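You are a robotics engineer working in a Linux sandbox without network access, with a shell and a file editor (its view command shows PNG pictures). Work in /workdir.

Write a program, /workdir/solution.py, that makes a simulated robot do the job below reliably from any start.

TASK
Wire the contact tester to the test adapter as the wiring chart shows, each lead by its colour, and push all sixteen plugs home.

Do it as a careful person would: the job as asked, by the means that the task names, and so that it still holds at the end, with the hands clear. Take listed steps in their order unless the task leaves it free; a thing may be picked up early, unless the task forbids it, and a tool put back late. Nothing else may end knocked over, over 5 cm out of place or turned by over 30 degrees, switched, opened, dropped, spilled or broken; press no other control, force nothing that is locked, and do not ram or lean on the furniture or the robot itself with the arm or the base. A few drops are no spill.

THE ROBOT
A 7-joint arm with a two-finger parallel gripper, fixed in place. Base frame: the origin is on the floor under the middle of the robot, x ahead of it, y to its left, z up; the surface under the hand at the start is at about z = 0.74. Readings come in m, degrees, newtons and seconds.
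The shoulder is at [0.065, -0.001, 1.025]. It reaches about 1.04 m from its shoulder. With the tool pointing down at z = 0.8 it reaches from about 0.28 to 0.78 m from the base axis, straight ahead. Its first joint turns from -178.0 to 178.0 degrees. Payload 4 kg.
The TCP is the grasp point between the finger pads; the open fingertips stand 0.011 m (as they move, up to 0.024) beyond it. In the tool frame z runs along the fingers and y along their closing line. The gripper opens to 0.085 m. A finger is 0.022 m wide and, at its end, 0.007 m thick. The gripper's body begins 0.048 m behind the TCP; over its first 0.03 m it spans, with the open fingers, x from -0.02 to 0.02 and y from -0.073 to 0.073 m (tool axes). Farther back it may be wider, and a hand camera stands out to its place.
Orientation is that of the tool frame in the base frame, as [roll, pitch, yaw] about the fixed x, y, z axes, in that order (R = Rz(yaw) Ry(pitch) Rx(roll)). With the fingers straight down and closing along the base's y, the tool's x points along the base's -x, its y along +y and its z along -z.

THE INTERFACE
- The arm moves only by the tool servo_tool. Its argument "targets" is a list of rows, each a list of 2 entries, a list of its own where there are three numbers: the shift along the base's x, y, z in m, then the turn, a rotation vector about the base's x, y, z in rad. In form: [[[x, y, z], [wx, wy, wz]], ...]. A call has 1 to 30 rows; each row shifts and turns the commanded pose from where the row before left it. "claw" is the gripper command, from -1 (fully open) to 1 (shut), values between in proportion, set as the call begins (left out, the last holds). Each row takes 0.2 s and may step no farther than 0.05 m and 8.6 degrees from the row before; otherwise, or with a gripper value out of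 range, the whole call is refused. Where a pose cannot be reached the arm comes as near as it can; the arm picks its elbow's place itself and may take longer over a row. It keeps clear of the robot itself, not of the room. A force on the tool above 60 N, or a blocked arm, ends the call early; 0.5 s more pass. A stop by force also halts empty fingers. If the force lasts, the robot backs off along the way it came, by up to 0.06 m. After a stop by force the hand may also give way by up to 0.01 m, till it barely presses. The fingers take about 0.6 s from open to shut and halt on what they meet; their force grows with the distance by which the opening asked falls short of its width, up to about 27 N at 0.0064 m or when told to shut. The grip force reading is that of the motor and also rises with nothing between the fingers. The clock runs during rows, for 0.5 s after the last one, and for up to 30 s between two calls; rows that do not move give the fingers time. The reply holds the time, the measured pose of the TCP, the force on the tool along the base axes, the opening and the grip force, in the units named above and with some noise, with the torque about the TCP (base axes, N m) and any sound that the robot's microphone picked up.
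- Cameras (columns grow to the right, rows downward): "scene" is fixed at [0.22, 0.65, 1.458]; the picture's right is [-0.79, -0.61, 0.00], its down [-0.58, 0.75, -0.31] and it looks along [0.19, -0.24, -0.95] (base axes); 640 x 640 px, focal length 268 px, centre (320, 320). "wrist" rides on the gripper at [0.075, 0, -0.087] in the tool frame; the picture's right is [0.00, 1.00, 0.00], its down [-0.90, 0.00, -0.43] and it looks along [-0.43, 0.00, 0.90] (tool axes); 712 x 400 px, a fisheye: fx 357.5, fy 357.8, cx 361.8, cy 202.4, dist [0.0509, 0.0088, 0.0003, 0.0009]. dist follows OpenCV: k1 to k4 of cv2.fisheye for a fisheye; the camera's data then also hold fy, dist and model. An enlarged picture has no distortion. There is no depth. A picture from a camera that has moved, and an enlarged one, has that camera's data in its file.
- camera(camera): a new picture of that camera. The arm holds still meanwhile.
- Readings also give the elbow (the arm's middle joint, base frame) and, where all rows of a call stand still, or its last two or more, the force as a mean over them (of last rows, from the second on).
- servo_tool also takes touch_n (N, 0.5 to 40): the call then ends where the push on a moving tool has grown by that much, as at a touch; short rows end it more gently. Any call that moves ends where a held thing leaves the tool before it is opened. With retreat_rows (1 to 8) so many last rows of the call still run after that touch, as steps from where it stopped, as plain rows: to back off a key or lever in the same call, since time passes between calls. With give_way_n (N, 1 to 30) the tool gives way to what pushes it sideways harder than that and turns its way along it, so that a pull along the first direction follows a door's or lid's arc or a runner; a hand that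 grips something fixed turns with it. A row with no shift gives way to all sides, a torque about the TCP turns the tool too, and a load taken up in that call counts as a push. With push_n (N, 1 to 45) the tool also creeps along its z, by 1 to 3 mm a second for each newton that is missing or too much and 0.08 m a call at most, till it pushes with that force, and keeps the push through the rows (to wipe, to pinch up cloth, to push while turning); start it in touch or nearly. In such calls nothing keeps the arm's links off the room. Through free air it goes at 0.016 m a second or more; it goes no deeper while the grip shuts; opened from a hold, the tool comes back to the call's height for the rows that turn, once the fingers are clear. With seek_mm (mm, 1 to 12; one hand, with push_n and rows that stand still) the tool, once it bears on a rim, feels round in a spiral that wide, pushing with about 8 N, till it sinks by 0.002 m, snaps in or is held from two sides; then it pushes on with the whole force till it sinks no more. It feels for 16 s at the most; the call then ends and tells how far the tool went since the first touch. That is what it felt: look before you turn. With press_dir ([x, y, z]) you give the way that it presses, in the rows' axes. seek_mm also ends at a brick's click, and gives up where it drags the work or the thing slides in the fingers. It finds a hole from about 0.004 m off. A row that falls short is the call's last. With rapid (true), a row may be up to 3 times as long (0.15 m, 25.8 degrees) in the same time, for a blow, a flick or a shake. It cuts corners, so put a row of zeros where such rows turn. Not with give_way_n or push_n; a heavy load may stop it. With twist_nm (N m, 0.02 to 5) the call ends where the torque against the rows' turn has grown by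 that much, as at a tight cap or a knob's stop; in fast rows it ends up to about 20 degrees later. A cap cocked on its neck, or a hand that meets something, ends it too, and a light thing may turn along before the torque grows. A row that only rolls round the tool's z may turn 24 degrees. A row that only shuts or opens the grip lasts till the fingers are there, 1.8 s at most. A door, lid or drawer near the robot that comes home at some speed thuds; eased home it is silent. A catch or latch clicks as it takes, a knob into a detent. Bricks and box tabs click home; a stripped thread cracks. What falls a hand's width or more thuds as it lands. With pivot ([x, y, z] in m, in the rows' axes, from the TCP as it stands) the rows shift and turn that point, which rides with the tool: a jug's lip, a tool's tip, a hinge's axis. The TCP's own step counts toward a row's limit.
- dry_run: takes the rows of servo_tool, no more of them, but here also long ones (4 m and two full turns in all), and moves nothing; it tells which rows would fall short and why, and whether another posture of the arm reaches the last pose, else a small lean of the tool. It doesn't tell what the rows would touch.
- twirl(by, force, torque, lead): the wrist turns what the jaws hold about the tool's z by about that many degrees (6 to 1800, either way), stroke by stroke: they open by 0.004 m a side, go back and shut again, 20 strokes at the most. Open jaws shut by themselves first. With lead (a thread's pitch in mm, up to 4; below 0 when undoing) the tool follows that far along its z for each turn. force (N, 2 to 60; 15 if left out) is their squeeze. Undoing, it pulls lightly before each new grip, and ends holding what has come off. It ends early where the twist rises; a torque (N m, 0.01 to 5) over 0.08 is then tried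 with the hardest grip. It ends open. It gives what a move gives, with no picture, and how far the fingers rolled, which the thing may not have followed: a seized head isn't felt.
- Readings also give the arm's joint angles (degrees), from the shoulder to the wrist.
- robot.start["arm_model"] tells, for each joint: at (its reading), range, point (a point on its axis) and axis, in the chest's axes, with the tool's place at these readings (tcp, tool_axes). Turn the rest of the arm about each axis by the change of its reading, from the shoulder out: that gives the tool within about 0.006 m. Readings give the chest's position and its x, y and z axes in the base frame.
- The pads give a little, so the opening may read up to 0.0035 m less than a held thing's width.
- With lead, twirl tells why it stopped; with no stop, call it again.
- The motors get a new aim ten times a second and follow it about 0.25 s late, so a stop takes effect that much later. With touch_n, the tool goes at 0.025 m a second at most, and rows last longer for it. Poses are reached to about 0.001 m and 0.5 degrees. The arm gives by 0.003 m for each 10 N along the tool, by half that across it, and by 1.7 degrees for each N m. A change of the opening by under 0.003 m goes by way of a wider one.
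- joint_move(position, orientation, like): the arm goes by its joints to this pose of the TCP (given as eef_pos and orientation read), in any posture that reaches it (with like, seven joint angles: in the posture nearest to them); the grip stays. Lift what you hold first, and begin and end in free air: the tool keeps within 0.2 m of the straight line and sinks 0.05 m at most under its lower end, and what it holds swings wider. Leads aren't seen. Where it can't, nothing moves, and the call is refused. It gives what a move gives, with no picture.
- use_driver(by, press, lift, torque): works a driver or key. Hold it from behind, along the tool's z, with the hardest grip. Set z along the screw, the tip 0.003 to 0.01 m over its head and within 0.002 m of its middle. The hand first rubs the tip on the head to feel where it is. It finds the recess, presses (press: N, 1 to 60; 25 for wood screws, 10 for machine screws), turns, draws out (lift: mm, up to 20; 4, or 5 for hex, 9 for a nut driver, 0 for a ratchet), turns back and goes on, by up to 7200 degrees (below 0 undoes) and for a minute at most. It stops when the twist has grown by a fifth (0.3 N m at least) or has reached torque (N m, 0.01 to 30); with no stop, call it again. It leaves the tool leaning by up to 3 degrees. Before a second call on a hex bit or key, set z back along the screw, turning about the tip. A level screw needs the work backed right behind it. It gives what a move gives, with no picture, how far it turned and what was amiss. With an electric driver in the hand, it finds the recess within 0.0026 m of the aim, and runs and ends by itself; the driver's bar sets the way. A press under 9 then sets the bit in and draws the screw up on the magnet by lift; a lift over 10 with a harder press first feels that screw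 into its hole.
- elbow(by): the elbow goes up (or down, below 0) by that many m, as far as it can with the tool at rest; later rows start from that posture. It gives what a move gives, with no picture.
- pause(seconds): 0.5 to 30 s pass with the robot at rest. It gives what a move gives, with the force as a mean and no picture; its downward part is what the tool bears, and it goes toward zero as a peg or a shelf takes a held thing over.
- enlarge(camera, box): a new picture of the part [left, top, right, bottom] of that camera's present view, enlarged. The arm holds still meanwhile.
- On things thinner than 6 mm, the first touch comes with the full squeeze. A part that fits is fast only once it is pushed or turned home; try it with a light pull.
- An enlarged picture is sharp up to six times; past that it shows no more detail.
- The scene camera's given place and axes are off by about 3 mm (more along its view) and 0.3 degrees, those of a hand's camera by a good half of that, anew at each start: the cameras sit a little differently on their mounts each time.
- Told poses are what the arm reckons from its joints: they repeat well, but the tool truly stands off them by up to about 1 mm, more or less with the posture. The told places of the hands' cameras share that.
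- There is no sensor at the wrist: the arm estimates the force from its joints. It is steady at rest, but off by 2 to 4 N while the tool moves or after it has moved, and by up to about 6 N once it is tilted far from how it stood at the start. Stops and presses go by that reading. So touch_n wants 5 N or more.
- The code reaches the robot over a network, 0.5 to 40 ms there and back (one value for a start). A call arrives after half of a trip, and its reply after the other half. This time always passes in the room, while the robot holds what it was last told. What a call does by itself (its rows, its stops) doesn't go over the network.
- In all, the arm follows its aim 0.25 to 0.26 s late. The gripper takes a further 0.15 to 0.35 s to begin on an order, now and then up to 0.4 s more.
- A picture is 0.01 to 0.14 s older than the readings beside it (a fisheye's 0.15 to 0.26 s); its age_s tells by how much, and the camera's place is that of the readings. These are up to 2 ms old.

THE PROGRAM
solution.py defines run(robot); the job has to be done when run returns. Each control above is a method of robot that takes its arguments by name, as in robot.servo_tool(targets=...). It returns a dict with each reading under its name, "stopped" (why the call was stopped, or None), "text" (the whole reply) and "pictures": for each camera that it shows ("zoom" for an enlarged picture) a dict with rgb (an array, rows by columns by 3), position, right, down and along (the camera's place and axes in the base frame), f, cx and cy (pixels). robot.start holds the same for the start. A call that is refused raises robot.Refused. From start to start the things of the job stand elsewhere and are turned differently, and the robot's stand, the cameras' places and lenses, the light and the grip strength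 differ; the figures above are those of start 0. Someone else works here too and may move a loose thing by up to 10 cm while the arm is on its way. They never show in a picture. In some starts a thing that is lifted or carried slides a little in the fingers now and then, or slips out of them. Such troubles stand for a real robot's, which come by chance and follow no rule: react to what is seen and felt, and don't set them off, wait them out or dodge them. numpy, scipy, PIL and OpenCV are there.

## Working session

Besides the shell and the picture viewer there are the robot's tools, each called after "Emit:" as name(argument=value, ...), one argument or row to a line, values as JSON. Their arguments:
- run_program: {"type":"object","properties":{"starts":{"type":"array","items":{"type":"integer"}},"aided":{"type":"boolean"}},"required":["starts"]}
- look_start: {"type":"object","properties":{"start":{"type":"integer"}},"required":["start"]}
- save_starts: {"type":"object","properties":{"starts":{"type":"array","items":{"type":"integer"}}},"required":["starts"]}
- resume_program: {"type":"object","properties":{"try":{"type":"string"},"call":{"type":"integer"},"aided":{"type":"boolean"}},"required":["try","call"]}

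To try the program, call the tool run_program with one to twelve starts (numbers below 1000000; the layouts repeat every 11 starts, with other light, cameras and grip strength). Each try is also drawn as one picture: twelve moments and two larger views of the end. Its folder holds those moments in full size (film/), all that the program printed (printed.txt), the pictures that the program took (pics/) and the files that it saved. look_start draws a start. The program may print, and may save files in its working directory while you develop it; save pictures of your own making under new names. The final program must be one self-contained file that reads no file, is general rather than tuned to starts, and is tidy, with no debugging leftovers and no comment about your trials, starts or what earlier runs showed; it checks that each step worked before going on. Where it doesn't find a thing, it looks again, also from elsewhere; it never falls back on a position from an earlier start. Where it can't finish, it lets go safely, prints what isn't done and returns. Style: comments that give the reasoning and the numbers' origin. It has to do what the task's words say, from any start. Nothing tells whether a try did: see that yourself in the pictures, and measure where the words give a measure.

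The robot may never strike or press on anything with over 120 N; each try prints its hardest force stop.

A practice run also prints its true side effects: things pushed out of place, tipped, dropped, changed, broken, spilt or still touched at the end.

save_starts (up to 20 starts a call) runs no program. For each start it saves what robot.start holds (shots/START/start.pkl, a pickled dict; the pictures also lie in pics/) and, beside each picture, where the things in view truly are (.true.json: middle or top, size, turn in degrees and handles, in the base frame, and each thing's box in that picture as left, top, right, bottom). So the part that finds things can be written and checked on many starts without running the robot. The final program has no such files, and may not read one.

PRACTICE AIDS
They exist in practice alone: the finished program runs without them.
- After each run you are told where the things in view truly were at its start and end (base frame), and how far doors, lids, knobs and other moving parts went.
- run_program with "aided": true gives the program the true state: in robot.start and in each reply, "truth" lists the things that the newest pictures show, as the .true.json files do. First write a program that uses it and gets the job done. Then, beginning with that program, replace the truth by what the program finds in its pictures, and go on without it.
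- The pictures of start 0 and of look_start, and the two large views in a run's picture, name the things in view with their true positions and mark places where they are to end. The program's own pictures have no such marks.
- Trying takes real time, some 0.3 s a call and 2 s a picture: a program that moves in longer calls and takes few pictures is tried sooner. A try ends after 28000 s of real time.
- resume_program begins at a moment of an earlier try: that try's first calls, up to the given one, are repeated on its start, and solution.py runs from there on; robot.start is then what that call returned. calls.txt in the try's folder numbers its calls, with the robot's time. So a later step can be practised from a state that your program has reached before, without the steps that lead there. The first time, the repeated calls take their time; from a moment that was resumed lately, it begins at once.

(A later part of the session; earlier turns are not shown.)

```bash
cd /workdir && cat src/40_plugs.py
```

```text
# ---------------------------------------------------------------------------
# Plugs in pictures
# ---------------------------------------------------------------------------
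class Plug:
    """The middle of a plug's body, and the unit vector toward its pin."""

    def __init__(self, centre, axis, score=0.0):
        self.centre, self.axis, self.score = centre, axis, score

    def at(self, s):
        return self.centre + s * self.axis

    def gripped(self, p, R):
        """Its pose in the frame of a tool whose pads have centred it."""
        return Plug((self.centre - p) @ R * [1, 0, 1], unit(self.axis @ R * [1, 0, 1]))

    def distance(self, points):
        q = points - self.centre
        return norm(q - np.clip(q @ self.axis, TAIL_END, PIN_END)[..., None] * self.axis)

    def __repr__(self): return "Plug(%s h%.0f up%.0f s%.2f)" % ((self.centre * 1000).round(1), heading_of(self.axis), np.degrees(np.arcsin(self.axis[2])), self.score)  #D


def score_of(plug):
    return plug.score


def probes(along, across):
    return np.array([(*s, side * w, side * d) for s in along for w, d in across for side in (-1, 1)])


# Where a plug's outline must (True) and mustn't show its colour. A place is given along the
# axis and across it, each as (multiple of the body's apparent half size, metres added).
OUTLINE = [(True, probes([(-0.6, 0), (-0.2, 0), (0.2, 0), (0.6, 0)], [(1, -0.0012), (0.3, 0)])),
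           (False, probes([(-0.6, 0), (-0.2, 0), (0.2, 0), (0.6, 0)], [(1, 0.0014)])),
           (True, probes([(1, -0.0015), (-1, 0.002)], [(0.5, 0)])),
           (False, probes([(1, 0.0015), (1, 0.004)], [(0, 0.0034)])),       # beside the pin
           (True, probes([(0, -0.021), (0, -0.024)], [(0, 0.002)])),        # the tail
           (False, probes([(-1, -0.003), (-1, -0.007)], [(0, 0.006)])),
           (True, probes([(0, -0.029), (0, -0.032), (0, -0.036)], [(0, 0)]))]   # the wire


def plug_scorer(views, colour):
    """A function of centres and axes that tells how well (0 to 1) the views show such a plug."""
    maps = []
    for view in views:
        # Where another lead lies, this one may be under it. White and black have look-alikes.
        others = np.max([paint_map(view, other) for other in PAINTS
                         if other not in (colour, "white", "black")], axis=0)
        uncovered = view.known * (1 - cv2.dilate(others, np.ones((3, 3))))
        paint = blur(paint_map(view, colour), 0.0006 * view.f / view.place[2])
        maps.append(np.dstack([paint * uncovered, uncovered, view.known]))
    table = np.vstack([places for _, places in OUTLINE])
    cuts = np.cumsum([0] + [len(places) for _, places in OUTLINE[:-1]])
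    wanted = np.array([present for present, _ in OUTLINE])

    def score(centres, axes, least_views=2):
        total, count = 0.0, 0.0
        side = unit(np.cross(NEARLY_UP, axes))     # plugs come to rest on a flat
        for view, image in zip(views, maps):
            sight = unit(centres - view.place)
            across = np.cross(axes, sight)
            sine, across = np.maximum(norm(across), 0.3), unit(across)
            width = BODY_ROUND + (BODY_SIDE - BODY_ROUND) * (
                abs(dot(across, side)) + abs(dot(across, np.cross(axes, side))))
            length = BODY_HALF - BODY_ROUND + (
                BODY_ROUND + (width - BODY_ROUND) * abs(dot(axes, sight))) / sine
            s = table[:, 0] * length[:, None] + table[:, 1]
            w = table[:, 2] * width[:, None] + table[:, 3]
            points = centres[:, None] + s[..., None] * axes[:, None] + w[..., None] * across[:, None]
            seen = sample(image, view.pixel(points))
            sums = np.add.reduceat(seen, cuts, axis=1)
            share = np.minimum((sums[..., 0] + 0.05) / (sums[..., 1] + 0.1), 1)
            fit = np.prod(0.1 + 0.9 * np.where(wanted, share, 1 - share), axis=1) ** 0.5
            weight = ramp(seen[..., 2].mean(axis=1), 0.7, 0.9)
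            total, count = total + weight * np.log(fit), count + weight
        return np.exp(total / (count + 1e-6)) * ramp(count, least_views - 1, least_views)

    return score


def sunk(centres, axes):
    """How deep plugs in these poses would stick in the fixed things."""
    s, radius = np.array([(PIN_END, 0.001), (0.012, BODY_SIDE), (-0.012, BODY_SIDE), (TAIL_END, 0.002)]).T
    return np.max(radius - room_at(centres[:, None] + s[:, None] * axes[:, None], 0), axis=1)


def refine_plug(score, plug, reach=0.002):
    """The best pose near a guess. Height and tilt show only weakly from above, and pin up looks
    much like pin down. So what is usual wins a close call: lying flat, else hanging pin down."""
    def fit(axis):
        side = unit(np.cross(NEARLY_UP, axis))
        swings = np.array([side, np.cross(axis, side)])

        def merit(x):
            centres, axes = x[:, :3], unit(axis + x[:, 3:] @ swings)
            return (score(centres, axes) * ramp(sunk(centres, axes), 0.012, 0.001)
                    - 0.15 * np.maximum(axes[:, 2], 0))

        x, value = climb(merit, np.append(plug.centre, [0, 0]), [reach, reach, 2 * reach, 0.1, 0.2], 3)
        return Plug(x[:3], unit(axis + x[3:] @ swings), value)

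    plug = max(fit(plug.axis), fit(unit(level(heading_of(plug.axis)) - 0.6 * UP)), key=score_of)
    z = BODY_SIDE + PANEL_Z * (plug.centre[2] > PANEL_Z)
    if abs(plug.centre[2] - z) < 0.01 and abs(plug.axis[2]) < 0.6:
        x, value = climb(lambda x: score(np.insert(x[:, :2], 2, z, axis=1), level(x[:, 2])),
                         np.append(plug.centre[:2], heading_of(plug.axis)), [reach, reach, 6], 3)
        if value > plug.score - 0.05:
            return Plug(np.append(x[:2], z), level(x[2]), value)
    return plug


def find_plugs(views, colour):
    """The loose plugs of a colour that two or more views show, in any pose, the best first."""
    score, guesses = plug_scorer(views, colour), []
    view = views[0]
    mask = cv2.morphologyEx((paint_map(view, colour) > 0.5).astype(np.uint8), cv2.MORPH_CLOSE,
                            np.ones((3, 3)))
    depth = cv2.distanceTransform(mask, cv2.DIST_L2, 5)
    scale = view.f * abs(view.axes[2, 2]) / view.place[2]   # pixels per metre on the mat
    # A plug is a patch too thick for a wire and too thin for a box or the chart.
    thick = (depth > 0.0033 * scale) & (ndimage.maximum_filter(depth, int(0.02 * scale)) < 0.017 * scale)
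    peaks = blur(depth * thick, 0.005 * scale)
    rows, columns = np.nonzero(thick & (peaks == ndimage.maximum_filter(peaks, int(0.012 * scale))))
    heading, rise = grid(np.arange(0, 360, 12.0), np.radians([-80, -60, -40, -20, 0, 20, 45]))
    axes = np.tile(level(heading) * np.cos(rise)[:, None] + UP * np.sin(rise)[:, None], (4, 1))
    shifts = np.repeat([-0.006, -0.002, 0.002, 0.006], len(heading))[:, None] * axes
    solid = [blur(paint_map(v, colour), 0.003 * scale) + 0.6 * (1 - v.known) for v in views[1:]]
    spots = np.column_stack([columns, rows]) + 0.5
    # A patch that is larger than a plug may be two that touch on the mat, with middles round about.
    pairs = view.at_height(spots[blur(mask, 0.009 * scale)[rows, columns] > 0.62], BODY_SIDE)
    radius, bearing = grid([BODY_SIDE, 0.012], np.arange(0, 360, 30.0))
    beside = (pairs[:, None] + radius[:, None] * level(bearing)).reshape(-1, 3)
    centres = list(beside[in_the_open(beside) & (sample(depth, view.pixel(beside)) > 0.0045 * scale)])
    for spot in spots[np.unique(spots // (0.006 * scale), axis=0, return_index=True)[1]]:
        line = view.at_height(spot, np.arange(-0.3, 0.14, 0.003))
        agree = np.mean([sample(image, v.pixel(line)) for v, image in zip(views[1:], solid)], axis=0)
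        agree *= room_at(line, 0) > -0.003
        tops = np.nonzero((agree == ndimage.maximum_filter(agree, 9)) & (agree > 0.55))[0]
        centres += list(line[tops[np.argsort(-agree[tops])[:3]]])
    for centre in centres:
        values = score(centre + shifts, axes) * ramp(sunk(centre + shifts, axes), 0.016, 0.005)
        best = values.argmax()
        guesses.append(Plug(centre + shifts[best], axes[best], values[best]))
    guesses.sort(key=score_of, reverse=True)
    guesses = [guess for i, guess in enumerate(guesses) if guess.score > 0.15
               and all(norm(guess.at(PIN_END) - other.at(PIN_END)) > 0.008 for other in guesses[:i])]
    found, plugs = [refine_plug(score, guess) for guess in guesses[:12]], []
    for plug in sorted(found, key=score_of, reverse=True):
        # A patch in a picture can belong to one plug only.
        if plug.score > 0.4 and all(norm(v.pixel(plug.centre) - v.pixel(other.centre)) > 0.008 * scale
                                    for other in plugs for v in views):
            plugs.append(plug)
    return plugs


def in_the_open(points):
    """Do they lie on the mat beside the boxes?"""
    x, z = points[..., 0], points[..., 2]
    return (z > 0) & (z < 0.045) & ((x < TESTER[0]) | (x > ADAPTER[3]))


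def lying_points(views, colours, bodies=False):
    """Points of these leads where they lie on the mat, or just of the tops of their plugs' bodies.
    Only what all views show in the same place counts, which leaves out wires in the air."""
    xs, ys = np.arange(MAT[0], MAT[3], 0.0015), np.arange(MAT[1], MAT[4], 0.0015)
    z, grow = (BODY_SIDE, 1) if bodies else (0.002, 2)
    leads = [view.plan(xs, ys, z, np.max([paint_map(view, colour) for colour in colours], axis=0))
             for view in views]
    lead = np.array([cv2.dilate(image, np.ones((grow, grow))) > 0.5 for image in leads])
    known = np.array([view.plan(xs, ys, z, view.known) > 0.99 for view in views])
    mask = (np.all(lead | ~known, axis=0) & known.any(axis=0)).astype(np.uint8)
    if bodies:
        mask = cv2.morphologyEx(mask, cv2.MORPH_OPEN, cv2.getStructuringElement(cv2.MORPH_ELLIPSE, (7, 7)))
    j, i = np.nonzero(mask[::2, ::2])
    points = np.column_stack([xs[2 * i], ys[2 * j], np.full(len(i), 2 * z - 0.001)])
    return points[room_at(points + 0.01 * UP) > 0.002]


class Clutter:
    """Points of the wires and of the plugs that lie on the mat."""

    def __init__(self, views):
        self.wires = lying_points(views, PAINTS)
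        # Pins have no colour to go by, so they are added to the plugs that are recognised.
        pins = [plug.at(np.arange(0.018, PIN_END, 0.002)[:, None]) + 0.002 * UP for colour in PAINTS
                for plug in find_plugs(views, colour)[:2] if in_the_open(plug.centre)]
        self.plugs = np.vstack([lying_points(views, PAINTS, bodies=True)] + pins)

    def around(self, plug):
        """Wire points and plug points, without those of this plug and of its wire's start."""
        stub = Plug(plug.at(-0.03), plug.axis)
        return [points[(plug.distance(points) > 0.0105) & (stub.distance(points) > 0.007)]
                for points in (self.wires, self.plugs)]


def trace_wire(views, colour, plug):
    """Points, 6 mm apart, along the first 10 cm of a plug's wire, as far as it lies on the mat."""
    maps = [blur(paint_map(view, colour), 0.001 * view.scale(plug.centre)) for view in views]
    points, heading = [np.append(plug.at(TAIL_END)[:2], 0.003)], heading_of(-plug.axis)
    while len(points) < 18:
        headings = heading + np.arange(-24, 25, 3.0)
        ahead = points[-1] + np.array([0.004, 0.008, 0.012])[:, None, None] * level(headings)
        fits = np.min([sample(image, view.pixel(ahead)) for view, image in zip(views, maps)], axis=0)
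        if fits.mean(axis=0).max() < 0.25:
            break
        heading = headings[fits.mean(axis=0).argmax()]
        points.append(points[-1] + 0.006 * level(heading))
    return np.array(points)


def lies_on(view, upper, lower):
    """Does the lead of one colour interrupt that of another, somewhere on the open mat?"""
    scale = view.scale(view.at_height(view.centre, 0.0))
    top, bottom = (blur(paint_map(view, colour), 0.0007 * scale) for colour in (upper, lower))
    patches = ndimage.label(top > 0.35)[0]
    top *= np.bincount(patches.ravel())[patches] > 0.0001 * scale ** 2      # more than a shiny pin
    unlike = [norm(view.rgb * view.gains - PAINTS[colour]) for colour in (upper, lower)]
    points = view.at_height(np.argwhere((top > 0.5) & (unlike[0] < unlike[1]))[:, ::-1] + 0.5, 0.005)
    points = points[in_the_open(points) & (room_at(points) > 0)]
    # From a crossing, each of them runs on straight to both sides.
    for image, steps, least in [(top, [-5, -3, 3, 5], 0.35), (bottom, [-12, -9, -6, 6, 9, 12], 0.6)]:
        arms = np.array(steps)[:, None, None, None] / 1000 * level(np.arange(0, 180, 10.0))[:, None]
        points = points[sample(image, view.pixel(points + arms)).min(axis=0).max(axis=0) > least]
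    lies_on.last = len(points) / scale ** 2 * 1e6  #D
    return len(points) > (0.0017 * scale) ** 2      # two wires cross in a patch 3 mm square


def pitched(pitch):
    """Tool-frame unit vector, `pitch` degrees from the tool's z toward its x."""
    return level(pitch)[..., [1, 2, 0]]


def pitch_of(held):
    return np.degrees(np.arctan2(held.axis[0], held.axis[2]))


def outline_of(*parts):
    """Parts of a plug's outline, as points on spheres: (along the axis, radius, bearing from the
    pin, share of the body's flats, weight)."""
    end = BODY_HALF - BODY_ROUND
    halves = {
        "pin": [(PIN_END - 0.0016, 0.0015, b, 0, 3) for b in (8, 25, 45)]
        + [(s, 0.0019, 90, 0, 1) for s in (0.025, 0.0275, 0.030)],
        "ends": [(end, BODY_ROUND, 0.01, share, 3) for share in (0.4, 0.7, 1)]
        + [(np.sign(90 - b) * end, BODY_ROUND, b, 1, 2) for b in (20, 45, 130, 150)],
        "flanks": [(s, BODY_ROUND, 90, 1, 1) for s in np.linspace(-0.01, 0.01, 5)],
        "tail": [(s, np.interp(s, (TAIL_END, -BODY_HALF), (0.00275, 0.0045)), 100, 0, 1.5)
                 for s in (-0.0205, -0.0225, -0.0245)]}
    half = np.vstack([halves[part] for part in parts])
    return np.vstack([half, half * [1, 1, -1, 1, 1]]).T[..., None]


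def outline_scorer(view, edges, outline):
    """A function that tells how much (0 to 1) of a plug's outline the view shows. It takes centres,
    axes and how far (degrees) the flats are rolled from facing along `facing`."""
    s, radius, bearing, share, weight = outline
    ahead, aside = np.cos(np.radians(bearing)), np.sin(np.radians(bearing))

    def score(centres, axes, roll, facing):
        centre, axis = centres[:, None], axes[:, None]
        sight = unit(centre + s * axis - view.place)
        across = unit(np.cross(sight, axis))
        normals = ahead * np.cross(across, sight) + aside * across
        toward = unit(np.cross(facing, axis))
        side = np.cross(axis, toward)
        flats = [np.cos(a) * toward + np.sin(a) * side for a in np.radians([roll, roll + 90])]
        corner = (BODY_SIDE - BODY_ROUND) * sum(np.sign(dot(normals, n))[..., None] * n for n in flats)
        corner = (share > 0) * (corner - (1 - share) * dot(corner, side)[..., None] * side)
        points = centre + s * axis + corner + radius * normals
        return edge_support(view, edges, points, normals) @ weight[:, 0] / weight.sum()

    return score


def sharpen_plug(views, plug):
    """A loose plug's pose by its edges. Colour alone leaves its height open by up to 1 cm."""
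    outline = outline_of("pin", "ends", "flanks", "tail")
    coarse, fine = ([outline_scorer(view, edge_map(view, max(0.8, sharpness * view.scale(plug.centre))),
                                    outline) for view in views] for sharpness in (0.0007, 0.0003))

    def fit(start, roll, scorers, steps, halvings):
        sight = unit(sum(unit(view.place - start.centre) for view in views))
        side = unit(np.cross(sight, start.axis))
        shifts = np.array([side, np.cross(sight, side), sight])
        swings = np.array([side, np.cross(start.axis, side)])

        def pose(x):
            return start.centre + x[..., :3] @ shifts, unit(start.axis + x[..., 3:] @ swings)

        def merit(x):
            fits = [score(*pose(x), roll, NEARLY_UP) for score in scorers]
            return np.mean(fits, axis=0) * ramp(sunk(*pose(x)), 0.02, 0.0015)

        x, value = climb(merit, np.zeros(5), steps, halvings)
        return Plug(*pose(x), value), roll

    def laid(seen, z, slope):
        centre = np.mean([view.at_height(view.pixel(seen.centre), z) for view in views], axis=0)
        return Plug(centre, unit(level(heading_of(seen.axis)) - slope * UP), plug.score)

    starts = [plug]
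    if 0 < plug.centre[2] < 0.045:      # it may just as well lie on the mat
        starts += [laid(plug, 0.0075, 0.05), laid(plug, 0.012, 0.25)]
    rough = sorted((fit(start, roll, coarse, [0.0007, 0.0007, 0.002, 0.03, 0.1], 0)
                    for start in starts for roll in (0, 25, -25, 45)), key=lambda result: result[0].score)
    best = max((fit(start, roll, fine, [0.0003, 0.0003, 0.001, 0.015, 0.05], 1)[0]
                for start, roll in rough[-4:]), key=score_of)
    log("  sharp", plug, best)  #D
    if best.score < 0.45:
        best = plug
    # Level and this low, it lies on the mat or on a wire. Reaching too deep only ends in a touch.
    if 0 < best.centre[2] < 0.016 and abs(best.axis[2]) < 0.14:
        return laid(best, BODY_SIDE, 0)
    return Plug(best.centre, best.axis, plug.score)


def plainly_outlined(views, plug):
    """Do the views show the edges of both pin and body? This second opinion helps where the colour
    misleads, as where two plugs touch. The limits lie between what plugs and look-alikes reach."""
    side, fits = unit(np.cross(NEARLY_UP, plug.axis)), []
    along, aside, swing = (a[:, None] for a in grid(
        [-0.001, 0, 0.001], np.linspace(-0.0012, 0.0012, 7), np.linspace(-0.06, 0.06, 5)))
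    poses = plug.centre + along * plug.axis + aside * side, unit(plug.axis + swing * side)
    for view in views:
        edges = edge_map(view, 0.8)
        both = np.array([outline_scorer(view, edges, outline_of(*parts))(*poses, 0, NEARLY_UP)
                         for parts in (["pin"], ["ends", "flanks", "tail"])])
        fits.append(both[:, both.sum(axis=0).argmax()])
    return bool(np.all(np.mean(fits, axis=0) > (0.58, 0.48)))


def held_scorer(view, sharpness, parts=("pin", "ends", "tail")):
    """Like outline_scorer, for a plug between the pads (they hide its flanks), with poses in the
    tool frame and edges blurred by `sharpness` (m)."""
    p, R = view.tool
    edges = edge_map(view, sharpness * view.scale(p + 0.02 * R[:, 2]))
    score = outline_scorer(view, edges, outline_of(*parts))
    return lambda centres, axes, roll: score(p + centres @ R.T, axes @ R.T, roll, R[:, 1])


def measure_held(view, guess, play):
    """The pose of the held plug in the tool frame. The pads leave it two shifts and a swivel;
    the place of its tip and the apparent lengths of pin and body fix these. `play` scales how
    far from the guess it is sought: 1 is 5 mm and 8 degrees."""
    p, R = view.tool
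    eye, start = (view.place - p) @ R, guess.at(PIN_END)
    away = unit((start - eye) * [1, 0, 1])
    doubt = np.array([0.012, 0.004, 8, 0.003, 0.2]) * play
    coarse, fine = held_scorer(view, 0.00035), held_scorer(view, 0.00013)

    def pose(x):
        tip = start + x[:, :1] * np.cross(EY, away) + x[:, 1:2] * away + x[:, 3:4] * EY
        axis = unit(pitched(pitch_of(guess) + x[:, 2]) + (guess.axis[1] + x[:, 4:]) * EY)
        return tip - PIN_END * axis, axis

    def merit(score, roll):
        return lambda x: score(*pose(x), roll) - 0.02 * norm(x / doubt) ** 2

    tries = np.column_stack(grid(*[np.arange(-round(n * play), round(n * play) + 1) * step for n, step
                                   in [(10, 0.0005), (2, 0.002), (3, 2.5)]], [0], [0]))
    results = []
    for roll in rolls(view.opening):
        for x in tries[np.argsort(-merit(coarse, roll)(tries))[:6]]:
            x, _ = climb(merit(coarse, roll), x, [0.0002, 0.0007, 1.2, 0.0003, 0.01], 0)
            results.append(climb(merit(fine, roll), x, [0.0001, 0.0005, 0.9, 0.0001, 0.004], 2))
    x, value = max(results, key=lambda result: result[1])
    return Plug(*(a[0] for a in pose(x[None])), value)


def rolls(opening):
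    """How far a plug may be turned from lying flat against the pads, if it holds them so far apart."""
    width = (opening / 2 - BODY_ROUND) / (BODY_SIDE - BODY_ROUND)
    roll = 45 - np.degrees(np.arccos(np.clip(width, 1, np.sqrt(2)) / np.sqrt(2)))
    return (roll, -roll) if roll > 10 else (0,)


def search_held(view):
    """The pose of a plug that may sit anywhere between the pads."""
    x, z, pitch = grid(np.arange(-0.02, 0.015, 0.0008), np.arange(0.004, 0.034, 0.004), np.arange(-18, 125, 4.0))
    centres, axes = np.column_stack([x, 0 * x, z]), pitched(pitch)
    values = held_scorer(view, 0.00045)(centres, axes, rolls(view.opening)[0])
    bests = [np.argmax(values * (pitch // 27 == band)) for band in np.unique(pitch // 27)]
    return max((measure_held(view, Plug(centres[i], axes[i]), 0.8) for i in bests), key=score_of)


def has_moved(view, before, now):
    """Does the held plug's body bear out its new pose? A wire across the pin can fake a move."""
    score, play = held_scorer(view, 0.00016, ("ends", "tail")), np.linspace(-3e-4, 3e-4, 5)[:, None] * EY
    old, new = (max(score(plug.centre + play, plug.axis + 0 * play, roll).max()
                    for roll in rolls(view.opening)) for plug in (before, now))
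    log("  body", old, new)  #D
    return new > old + np.interp(new, (0.55, 0.7), (0.25, 0.1))


def wire_across(view, socket):
    """Does a wire cross the bare panel round a socket's ring? The held pin hides the far side."""
    edges = edge_map(view, 0.0003 * view.scale(socket))
    px = view.pixel(socket + (RING_R + 0.002) * level(heading_of(view.place - socket) + np.arange(-150, 151)))
    return np.hypot(*(norm(sample(gradient, px)) for gradient in edges)).max() > 3.5


GAPS = np.arange(-0.001, 0.014, 0.00025)    # under a standing plug; it pops out at about 11 mm
HOME_GAP = 0.0011       # a close view is good to 0.3 mm; a pinched wire leaves 2 mm or more


def seat_profile(view, socket, play):
    """How well a view shows a plug standing in a socket with each of the GAPS under its body, and
    how well it shows the ring. The plug is measured against that ring, which is sought within
    `play`, so that the camera's own error drops out."""
    edges = edge_map(view, max(0.8, 0.0002 * view.scale(socket)))
    toward = unit((view.place - socket) * [1, 1, 0])
    aside = np.cross(UP, toward)
    rim = level(heading_of(toward) + np.arange(-120, 121, 8.0))     # the plug hides the rest

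    def ring(shifts):
        centres = socket + np.insert(shifts, 2, 0, axis=1)[:, None]
        return (edge_support(view, edges, centres + RING_R * rim, rim).mean(axis=1)
                - 0.1 * (norm(shifts) / play) ** 2)

    shifts = np.column_stack(grid(*[np.arange(-play, play, 0.0004)] * 2))
    shift, ring_fit = climb(ring, shifts[ring(shifts).argmax()], [0.0002] * 2, 1)
    gap, sway = grid(GAPS, [-0.0004, -0.0002, 0, 0.0002, 0.0004])
    centres = socket + np.append(shift, BODY_HALF) + gap[:, None] * UP + sway[:, None] * aside
    score = outline_scorer(view, edges, outline_of("ends", "flanks", "tail"))
    fits = [score(centres, 0 * centres - UP, roll, aside) for roll in (0, 8, -8, 18, -18, 30, -30, 45)]
    seat_profile.last = shift  #D
    return np.max(fits, axis=0).reshape(len(GAPS), -1).max(axis=1), ring_fit


def standing_gap(views, socket, colour):
    """The gap under the plug of this colour in a socket, or infinity if the views show too little
    of it. A view counts as far as it is from the side and shows ring, outline and colour."""
    total, evidence = 0.0, 0.0
    for view in views:
        upper = view.pixel(socket + np.linspace(0.02, 0.04, 5)[:, None] * UP)
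        weight = (ramp(sample(paint_map(view, colour), upper).mean(), 0.1, 0.5)
                  * ramp(norm(unit(socket - view.place)[:2]), 0.35, 0.6)
                  * sample(view.known, view.pixel(socket[None]))[0])
        if weight > 0:
            profile, ring_fit = seat_profile(view, socket, 0.003)
            weight *= ramp(ring_fit, 0.45, 0.65) * ramp(profile.max(), 0.4, 0.55)
            total, evidence = total + weight * profile, evidence + weight
    return GAPS[np.argmax(total)] if evidence > 1.1 else np.inf
```

```bash
cd /workdir && sed -n 1,360p src/50_work.py
```

```text
# ---------------------------------------------------------------------------
# Handling plugs
# ---------------------------------------------------------------------------
# A plug lies level but goes in upright, so it is swivelled in the fingers till it points nearly
# along them. At this pitch the camera still sees the pin, and stays above the plugged wires.
WORK_PITCH = 12.0
STEEPEST_PITCH = 108    # beyond it, the camera would hit the box while the plug is swivelled
LIGHT_GRIP = 0.011      # an opening 2 mm under a plug's width squeezes it with about 8 N
FLOOR_Z = PANEL_Z - 0.0006      # the rings stand a little proud of what the pin feels
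PICK_OPENING = 0.022    # 4.5 mm of play beside a plug, and room to its twin
WALL_ROOM, PLUG_ROOM = 0.038, 0.020     # what a finger needs from a plug's axis to a wall, or to a plug
OVER_WIRES = 0.135      # plugged wires arch up to about 0.12 above the mat
WIRES_TAUT = 0.24       # a plugged wire that hangs on the hand is taut before the TCP is so high
LEAD_REACH = 0.30       # between the plugs' tails; the wire is 0.40 long
LEAD_HANG = 0.43        # from a held plug's tail down to the other one's tip
LOOP = 0.17             # from the plugs of a lead that lies folded to its bend
SIDES = np.array([(-0.13, -0.01, 0), (0.45, -0.01, 0)])     # the open mat beside the boxes
Grasp = collections.namedtuple("Grasp", "cost p R opening")
STANDING_HOLD = Plug(np.array([-0.002, 0, 0.020]), pitched(WORK_PITCH))     # for drawing one out


def side_of(place):
    return SIDES[int(place[0] > PANEL_MIDDLE[0])]


def grip_point(pitch):
    """The tool-frame place of the middle of a plug's body, held with its axis `pitch` degrees
    from the tool's z toward x. The pads' leading corner reaches 4.5 mm past the axis, which is
    2 mm short of the mat, and their tips stay behind the body's front."""
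    c, s = np.cos(np.radians(pitch)), np.sin(np.radians(pitch))
    x = -0.0085 * c * np.sign(s)
    z = fingertip(2 * BODY_SIDE) - (0.0045 - (0.011 - abs(x)) * abs(c)) / abs(s)
    return np.stack([x + 0.001 * s * c, 0 * x, z + 0.001 * c * c], axis=-1)


class Worker:
    def __init__(self, arm):
        self.arm = arm
        self.plugged = {}       # socket name: colour
        self.misses = []        # grasps that didn't work
        self.held = None        # the plug in the fingers, in the tool frame
        self.swivels = 0        # since it was taken
        self.lying = np.zeros((0, 3))   # points of the other leads that lie on the mat

    def standing(self):
        """Points on the plugs that stand in their sockets."""
        shape = np.column_stack(grid([-0.006, 0.006], [-0.006, 0.006], [0.015, 0.03, 0.045]))
        return np.vstack([np.zeros((0, 3))] + [SOCKETS[name] + shape for name in self.plugged])

    def arches(self):
        """Points where the wires of the standing plugs may arch."""
        shape = np.column_stack(grid([-0.024, 0, 0.024], [-0.024, 0, 0.024], [0.05, 0.07]))
        return np.vstack([np.zeros((0, 3))] + [SOCKETS[name] + shape for name in self.plugged])

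    # ----- getting about -----

    def route(self, p, R, height=OVER_WIRES, point=None):
        """Stations to a tool pose: up, across with `point` (the fingertips if None) at that
        height or more, and down. If the straight way isn't free, it bends toward the robot."""
        arm = self.arm
        point = fingertip(0) * UP if point is None else point
        ends = [arm.drawn_in(q + UP * max(0, height - (q + Q @ point)[2]), Q) for q, Q in (arm.aim, (p, R))]
        across = arm.path(ends[1:], point, start=ends[0])
        options = []
        for inward, up in itertools.product((0, 0.04, 0.08, 0.13, -0.05, -0.1), (0, 0.05)):
            vias = [(q + up * UP + inward * unit((arm.shoulder - q) * [1, 1, 0]), Q)
                    for q, Q in (across[len(across) // 4], across[len(across) * 3 // 4])]
            stations = [ends[0]] + (vias if inward or up else []) + [ends[1]]
            ps, Rs = map(np.array, zip(*arm.path(stations[1:], point, start=ends[0])))
            room = min(arm.ease(ps, Rs).min() + 0.1, (clearance(ps, Rs, arm.opening).min() - 0.005) / 0.01,
                       1 - 2 * crowding(ps, Rs, hand_boxes(arm.opening), self.arches()).max() ** 0.5)
            options.append((room, stations))
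            if room > 0:
                break
        room, stations = max(options, key=lambda option: option[0])
        if room < 0: log("ROUTE tight", room)  #D
        return stations + [(p, R)]

    def go(self, p, R, height=OVER_WIRES, point=None, **options):
        point = fingertip(0) * UP if point is None else point
        self.arm.travel(self.route(p, R, height, point), point, feel=self.held is not None, **options)

    def passable(self, p, R, opening, shifts):
        """For tool poses: are they within reach and clear of things, with each of these shifts?"""
        ok = np.ones(len(p), bool)
        for shift in shifts:
            ok[ok] = self.arm.ease(p[ok] + shift, R[ok]) > 0.05
            ok[ok] = clearance(p[ok] + shift, R[ok], opening) > 0.0005
            ok[ok] = crowding(p[ok] + shift, R[ok], hand_boxes(opening), self.standing()) == 0
        return ok

    def roll_to(self, p, R):
        """How far joint 7 has to turn to reach these poses."""
        return abs(self.arm.posture(p, R)[1][6] - self.arm.posture(*self.arm.aim)[1][6])

    def survey(self, target, sight=-UP, distance=0.37, wide=EY):
        """Two views of a place, 9 cm apart, as nearly as the arm can along `sight` and with
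        the picture's width along `wide`."""
        arm = self.arm
        if arm.contorted():     # a joint move swings wide, so it starts high and far from the chart
            log("CONTORTED", arm.joints)  #D
            place = np.clip(arm.aim[0], (-0.1, -0.15, 0.32), (0.4, -0.05, 0.4))
            arm.move(place, step=0.02)
            arm.change_posture(*arm.within_reach(place, np.zeros(3), tool_axes(90.0, 75.0)))
        heading, dip = grid(np.arange(-60, 250, 10.0), np.arange(25, 101, 5.0))
        R = tool_axes(heading, dip)
        p = arm.viewpoint(target, distance, R, above=11)[0]
        looking = unit(target - p - R @ arm.mount[0])
        # Shifted both across and along the picture, so that edges of any direction give depth.
        shift = 0.04 * R[..., 1] + 0.02 * level(heading)
        ease = np.minimum(arm.ease(p - shift, R), arm.ease(p + shift, R))
        room = np.minimum(clearance(p - shift, R, FULL_OPENING), clearance(p + shift, R, FULL_OPENING))
        cost = (np.degrees(np.arccos(looking @ unit(sight))) / 10 + self.roll_to(p, R) / 90 - ease
                + 2 * norm(np.cross(R[..., 1], wide))
                + 100 * ((ease < 0.1) | (room < 0.02) | (p[:, 2] < OVER_WIRES + 0.01)))
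        i = cost.argmin()
        log("survey", target, heading[i], dip[i], cost[i])  #D
        views = []
        for place in sorted([p[i] - shift[i], p[i] + shift[i]], key=lambda q: norm(q - arm.aim[0])):
            self.go(place, R[i], opening=FULL_OPENING)
            views.append(arm.look(target))
        return views

    # ----- picking up -----

    def plan_grasp(self, colour, plug, clutter):
        """The best tool pose for a plug. Square grips with the pin toward the camera are preferred;
        failing that any will do, even askew (the closing pads turn the plug) or leaning sideways."""
        arm = self.arm
        steep = abs(plug.axis[2]) > 0.7
        pitch, skew, lean, lift = grid(
            [30, 45, 55, 65, 75, 90, 100, 112, 124, 135, -55, -65, -75, -90, -100],
            [0, -15, 15, -28, 28, -40, 40],
            np.arange(-180, 180, 20) if steep else np.arange(-40, 41, 10), [0, 0.002, 0.004])
        down = turn(np.radians(lean)[:, None] * plug.axis) @ unit(
            np.cross(np.cross(UP + 1e-3 * EX, plug.axis), plug.axis))
        ahead = turn(np.radians(skew)[:, None] * down) @ plug.axis
        a = np.radians(abs(pitch))[:, None]
        z = ahead * np.cos(a) + down * np.sin(a)
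        x = (ahead * np.sin(a) - down * np.cos(a)) * np.sign(pitch)[:, None]
        R = np.stack([x, np.cross(z, x), z], axis=-1)
        p = plug.centre - lift[:, None] * down - np.einsum("nij,nj->ni", R, grip_point(pitch))
        opening = PICK_OPENING + 0.00035 * abs(skew)
        ease = arm.ease(p, R)
        # A flat hand leaves less to swivel, but presses on a wire that arches up to a socket.
        liked = 86 if colour in self.plugged.values() else 60
        cost = (abs(abs(pitch) - liked) / 20 + 4 * (pitch < 0) + (skew / 16) ** 2
                + lift / 0.0012 + 3 * (1 - ease) + (0 if steep else abs(lean) / 6))
        cost += 2 * (abs(pitch) > 90) + 4 * (pitch > STEEPEST_PITCH)
        for miss in self.misses:
            cost += 3 * (norm(p - miss.p) < 0.02) * (1 + (norm(turn_of(R @ miss.R.T)) < 0.3))
        ok = np.nonzero((ease > 0.05) & (z[:, 2] < -0.3))[0]
        wires, plugs = (points[norm(points - plug.centre) < 0.15] for points in clutter.around(plug))
        for width in np.unique(opening[ok]):
            i = ok[opening[ok] == width]
            for rise in (0, 0.03, 0.06):
                cost[i] += 100 * (clearance(p[i] + rise * UP, R[i], width) < 0.0005)
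                i = i[cost[i] < 100]
            boxes = hand_boxes(width)
            between = (-0.011, -width / 2 - 0.007, -0.014, 0.011, width / 2 + 0.007, 0.023)
            cost[i] += np.minimum(crowding(p[i], R[i], boxes, plugs), 20) * 0.7
            cost[i] += np.minimum(crowding(p[i], R[i], between, wires), 6) * 0.7
            cost[i] += 100 * crowding(p[i], R[i], boxes, self.standing())
            cost[i] += 2 * np.sqrt(crowding(p[i], R[i], boxes, self.arches()))
        if not len(ok) or cost[ok].min() >= 100:
            return None
        i = ok[cost[ok].argmin()]
        log("  grasp", plug, "pitch", pitch[i], "skew", skew[i], "lean", lean[i], "lift", lift[i], "ease", ease[i], "cost", cost[i])  #D
        return Grasp(cost[i], p[i], R[i], opening[i])

    def descend(self, p):
        """Lowers the fingers to a place near the mat. Returns how far above it they met something."""
        arm = self.arm
        met = arm.move(p, step=0.004, touch_n=6)
        short = arm.pose[0][2] - p[2]
        if met:
            log("  touched", short)  #D
            arm.move(arm.pose[0] + 0.001 * UP)
        elif short > 0.001:     # friction in the joints
            arm.move(arm.aim[0] + p - arm.pose[0])
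        return short if met else 0.0

    def pick(self, colour, plug, grasp, clutter, views):
        """Takes a plug that the survey found, after a last look from just above it."""
        arm = self.arm
        self.go(grasp.p + 0.055 * UP, grasp.R, opening=0.05)
        close = arm.look(plug.centre, 260)
        plug = sharpen_plug(views + [close], refine_plug(plug_scorer(views + [close], colour), plug))
        play = np.column_stack(grid(*[[-0.0015, 0, 0.0015]] * 3))   # the views disagree that much
        still = plug_scorer([close], colour)(plug.centre + play, plug.axis + 0 * play, 1).max()
        log("  close", plug, still)  #D
        if still < 0.4 or plug.score < 0.35:
            raise Trouble("the plug is no longer where it was seen")
        grasp = self.plan_grasp(colour, plug, clutter)
        if grasp is None:
            raise Trouble("the fingers can't get at the plug")
        self.misses.append(grasp)       # till it has worked
        arm.grip(grasp.opening)
        self.go(grasp.p + 0.018 * UP, grasp.R, height=plug.centre[2] + 0.03)
        short = self.descend(grasp.p)
        if 0.003 < short < 0.009:   # on a pin or a wire beside the plug; narrower, they may slip past
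            arm.grip(0.016)
            short = self.descend(grasp.p)
        if short > 0.005:
            raise Trouble("something lies under the fingers")
        arm.grip(0)
        log("  gripped", arm.opening, arm.pose[0] - grasp.p, arm.force, arm.joints, arm.reply["finger_force"])  #D
        self.expect_plug()
        self.held, self.swivels = plug.gripped(*arm.pose), 0
        if not in_the_open(plug.centre):
            try:
                arm.travel([(arm.aim[0] + 0.14 * UP, arm.aim[1])], step=0.015, feel=True)
            except Snag:        # a plugged wire is in the grip too, so the plug goes back
                arm.move(grasp.p + 0.01 * UP, step=0.008, touch_n=6)
                self.held = None
                raise

    def tow(self, plug, wire, clutter):
        """Takes a plug that the fingers can't get round to a free place, by pinching its wire at one
        of the given points. Returns whether it did."""
        arm, opening = self.arm, 0.012
        if len(wire) < 6 or not in_the_open(plug.centre):
            return False
        at, flip, skew, dip, aside = grid(np.arange(4, len(wire) - 1), [0, 180], [0, -15, 15, -30, 30],
                                          np.arange(40, 111, 10.0), [0, -0.002, 0.002])
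        R = tool_axes(heading_of(wire[at - 1] - wire[at + 1]) + flip + skew, dip)
        # The pads' lowest edge goes right down to the mat, since the wire is only 3 mm thick.
        edge = fingertip(opening) * UP - np.clip(0.1 * R[:, 2, :1], -0.011, 0.011) * EX
        p = wire[at] * [1, 1, 0] + aside[:, None] * R[..., 1] - np.einsum("nij,nj->ni", R, edge)
        cost = abs(dip - 90) / 25 + abs(skew) / 12 + at / 10 + abs(aside) / 0.002 + 3 * (1 - arm.ease(p, R))
        ok = np.nonzero(self.passable(p, R, opening, [0.001 * UP, 0.03 * UP, 0.06 * UP]))[0]
        points = np.vstack([clutter.wires, clutter.plugs])
        away = norm(points[:, None] - wire).min(axis=1)
        cost[ok] += crowding(p[ok], R[ok], hand_boxes(opening), points[(away > 0.0045) & (away < 0.08)])
        if not len(ok) or cost[ok].min() > 7:
            return False
        i = ok[cost[ok].argmin()]
        ends = p[i] + self.free_spots(side_of(plug.centre), clutter.plugs) - plug.centre * [1, 1, 0]
        ends = ends[self.passable(ends, R[[i] * len(ends)], opening, [0.015 * UP, 0.06 * UP])]
        log("TOW", at[i], flip[i], skew[i], dip[i], aside[i], cost[i], ends[:1] - p[i])  #D
        if not len(ends):
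            return False
        self.go(p[i] + 0.02 * UP, R[i], opening=opening)
        arm.move(p[i] - 0.003 * UP, step=0.003, touch_n=7)
        arm.grip(0)
        log("  pinched", (arm.pose[0] - p[i]) * 1000, arm.opening, arm.force); arm.look(wire[at[i]])  #D
        places = [p[i] + 0.035 * UP, ends[0] + 0.035 * UP, ends[0] + 0.015 * UP]
        arm.travel([(place, R[i]) for place in places], step=0.015, feel=True)
        arm.look(ends[0])  #D
        self.let_go(opening)
        return True

    def roll_clear(self, plug, clutter):
        """Rolls a plug that lies along a wall or another plug away from it, under the shut
        fingertips. Each stroke turns it onto its next flat. Returns whether it did."""
        arm, across = self.arm, unit(np.cross(UP, plug.axis))
        top, others = np.append(plug.centre[:2], 2 * BODY_SIDE), clutter.around(plug)[1]

        def room_beside(shift):
            place = top + shift * across
            return np.min(norm(others - place) + WALL_ROOM - PLUG_ROOM, initial=room_at(place + 0.032 * UP))

        before, room, after = map(room_beside, (-0.002, 0, 0.002))
        if plug.centre[2] > 0.025 or not 0.004 < room < WALL_ROOM or abs(after - before) < 0.002:
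            return False
        across *= np.sign(after - before)
        if room_beside(0.03) < 0.025:       # it lies in a slot
            return False
        flip, skew, tilt, lean, lead = grid([0, 180], [0, -15, 15, -30, 30], [0, -8, 8, -16, 16],
                                            np.arange(-40, 41, 10), np.arange(-0.002, 0.0081, 0.002))
        R = turn(np.radians(lean)[:, None] * across) @ tool_axes(heading_of(across) + flip + skew, 90.0 + tilt)
        # The lower edge of the two 7 mm thick fingertips goes on the plug's middle.
        edge = fingertip(0) * UP - np.clip(0.05 * R[:, 2, 1:2], -0.007, 0.007) * EY
        p = top + lead[:, None] * across - np.einsum("nij,nj->ni", R, edge)
        cost = (abs(skew) / 15 + abs(tilt) / 6 + abs(lean) / 20 + np.exp(lead / 0.003)
                + 100 * (np.minimum(arm.ease(p, R), arm.ease(p + 0.05 * across, R)) < 0.05)
                + 100 * (np.minimum(clearance(p, R, 0), clearance(p + 0.04 * UP, R, 0)) < 0.0015)
                + 100 * crowding(p, R, hand_boxes(0), self.standing()))
        i = cost.argmin()
        log("ROLL", room, "skew", skew[i], "tilt", tilt[i], "lean", lean[i], "lead", lead[i], cost[i])  #D
        if cost[i] >= 100:
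            return False
        self.go(p[i] + 0.025 * UP, R[i], opening=0)
        for start in p[i] + np.arange(0, 0.04 - room, 2 * BODY_SIDE)[:, None] * across:
            arm.move(np.append(start[:2], arm.aim[0][2]), step=0.01)
            if not arm.move(start - 0.005 * UP, step=0.003, touch_n=5):
                break
            low = arm.pose[0] - 0.0012 * UP     # presses with about 4 N
            log("  stroke", (arm.pose[0] - start) * 1000)  #D
            end = low + 0.026 * across
            arm.follow(arm.path([(q, R[i]) for q in (low, end, end + 0.015 * UP)], step=0.003))
        self.let_go(0)
        return True

    def sweep(self, plug, clutter):
        """Draws a plug that lies too far off for a grip toward the middle of its side of the mat, as
        far as there is room, with the shut fingertips behind its wire. Returns whether it did."""
        arm, way = self.arm, unit(np.cross(UP, plug.axis))
        gain = way @ (side_of(plug.centre) - plug.centre)
        way *= np.sign(gain)
        others = clutter.around(plug)[1]
        others = others[(others - plug.centre) @ way > 0]

        def roomy(length):      # for a finger beside it
            moved = Plug(plug.centre + length * way, plug.axis)
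            return room_at(moved.centre + WALL_ROOM * UP) > WALL_ROOM and np.all(moved.distance(others) > PLUG_ROOM)

        length = max(itertools.takewhile(roomy, np.arange(0.004, 0.041, 0.004)), default=0)
        if abs(gain) < 0.06 or length < 0.01 or not in_the_open(plug.centre):
            return False
        heading, lean, bearing, along, behind = grid(
            np.arange(0, 360, 15.0), np.arange(0, 46, 5), np.arange(-30, 31, 10),
            [-0.040, -0.032, -0.024], [0.013, 0.016, 0.019, 0.024])
        hinge = level(heading_of(plug.centre - arm.shoulder) + bearing - 90)
        R = turn(np.radians(lean)[:, None] * hinge) @ tool_axes(heading, 90 + 0 * heading)
        p = plug.at(along[:, None]) - behind[:, None] * way - fingertip(0) * R[..., 2]
        # The fingertips' lowest corner passes 1.2 mm over the mat, below the middle of the wire.
        p[:, 2] = 0.0012 + abs(R[:, 2, :2]) @ (0.011, 0.007) - fingertip(0) * R[:, 2, 2]
        slack = behind - abs(way @ R[..., :2]) @ (0.011, 0.007)
        cost = lean / 20 + abs(bearing) / 30 + along / 0.008 + behind / 0.01
        ok = np.nonzero((slack > 0.004) & self.passable(p, R, 0, [0 * UP, 0.03 * UP, 0.06 * UP, 0.06 * way]))[0]
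        if not len(ok):
            return False
        for points in (clutter.plugs, clutter.wires):
            near = points[norm(points - plug.centre) < 0.1]
            cost[ok] += np.minimum(crowding(p[ok], R[ok], hand_boxes(0), near), 30) * 0.5
        i = ok[cost[ok].argmin()]
        log("SWEEP", way, length, heading[i], lean[i], bearing[i], along[i], behind[i], cost[i], len(ok))  #D
        self.go(p[i] + 0.025 * UP, R[i], opening=0)
        if arm.move(p[i], step=0.003, touch_n=6):
            arm.move(arm.pose[0] + 0.0005 * UP)
        arm.move(arm.aim[0] + (slack[i] + length) * way, step=0.005)
        self.let_go(0)
        return True

    def expect_plug(self):
        if not 0.012 < self.arm.opening < 0.019:    # across the flats up to across the edges
            self.held = None
            raise Trouble("the fingers don't hold the plug's body")

    def check_held(self, play=1.0, size=220):
        """Corrects the held plug's pose by a picture, if that shows it clearly enough."""
        self.expect_plug()
        p, R = self.arm.pose
        view = self.arm.look(p + R @ self.held.at(0.012), size)
        held = measure_held(view, self.held, play)
        if held.score < 0.62:       # wrong poses reach about 0.5
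            other = search_held(view)       # a plug swivels far more easily than it slides
            other.score -= np.interp(norm(other.centre - self.held.centre), (0.004, 0.012), (0.03, 0.13))
            held = max(held, other, key=score_of)
        log("  held", (held.centre * 1000).round(1), round(pitch_of(held), 1), round(held.score, 2), "moved", ((held.at(PIN_END) - self.held.at(PIN_END)) * 1000).round(1), round(pitch_of(held) - pitch_of(self.held), 1), self.arm.opening, "guess", *self.held.centre, pitch_of(self.held))  #D
        shift = np.cross(held.at(PIN_END) - self.held.at(PIN_END), unit(held.at(PIN_END) - self.arm.mount[0]))
        jumped = self.held.score > 0.5 and norm(shift) > 0.0015     # across the line of sight
        if held.score > 0.45 and (not jumped or has_moved(view, self.held, held)):
            self.held = held
        return view

    def swivel(self, anchor):
        """Turns the plug in the fingers to the working pitch, by easing its tip against the side
        wall of a box (they are screwed down): the nearer one, if a lead with its other plug in
```

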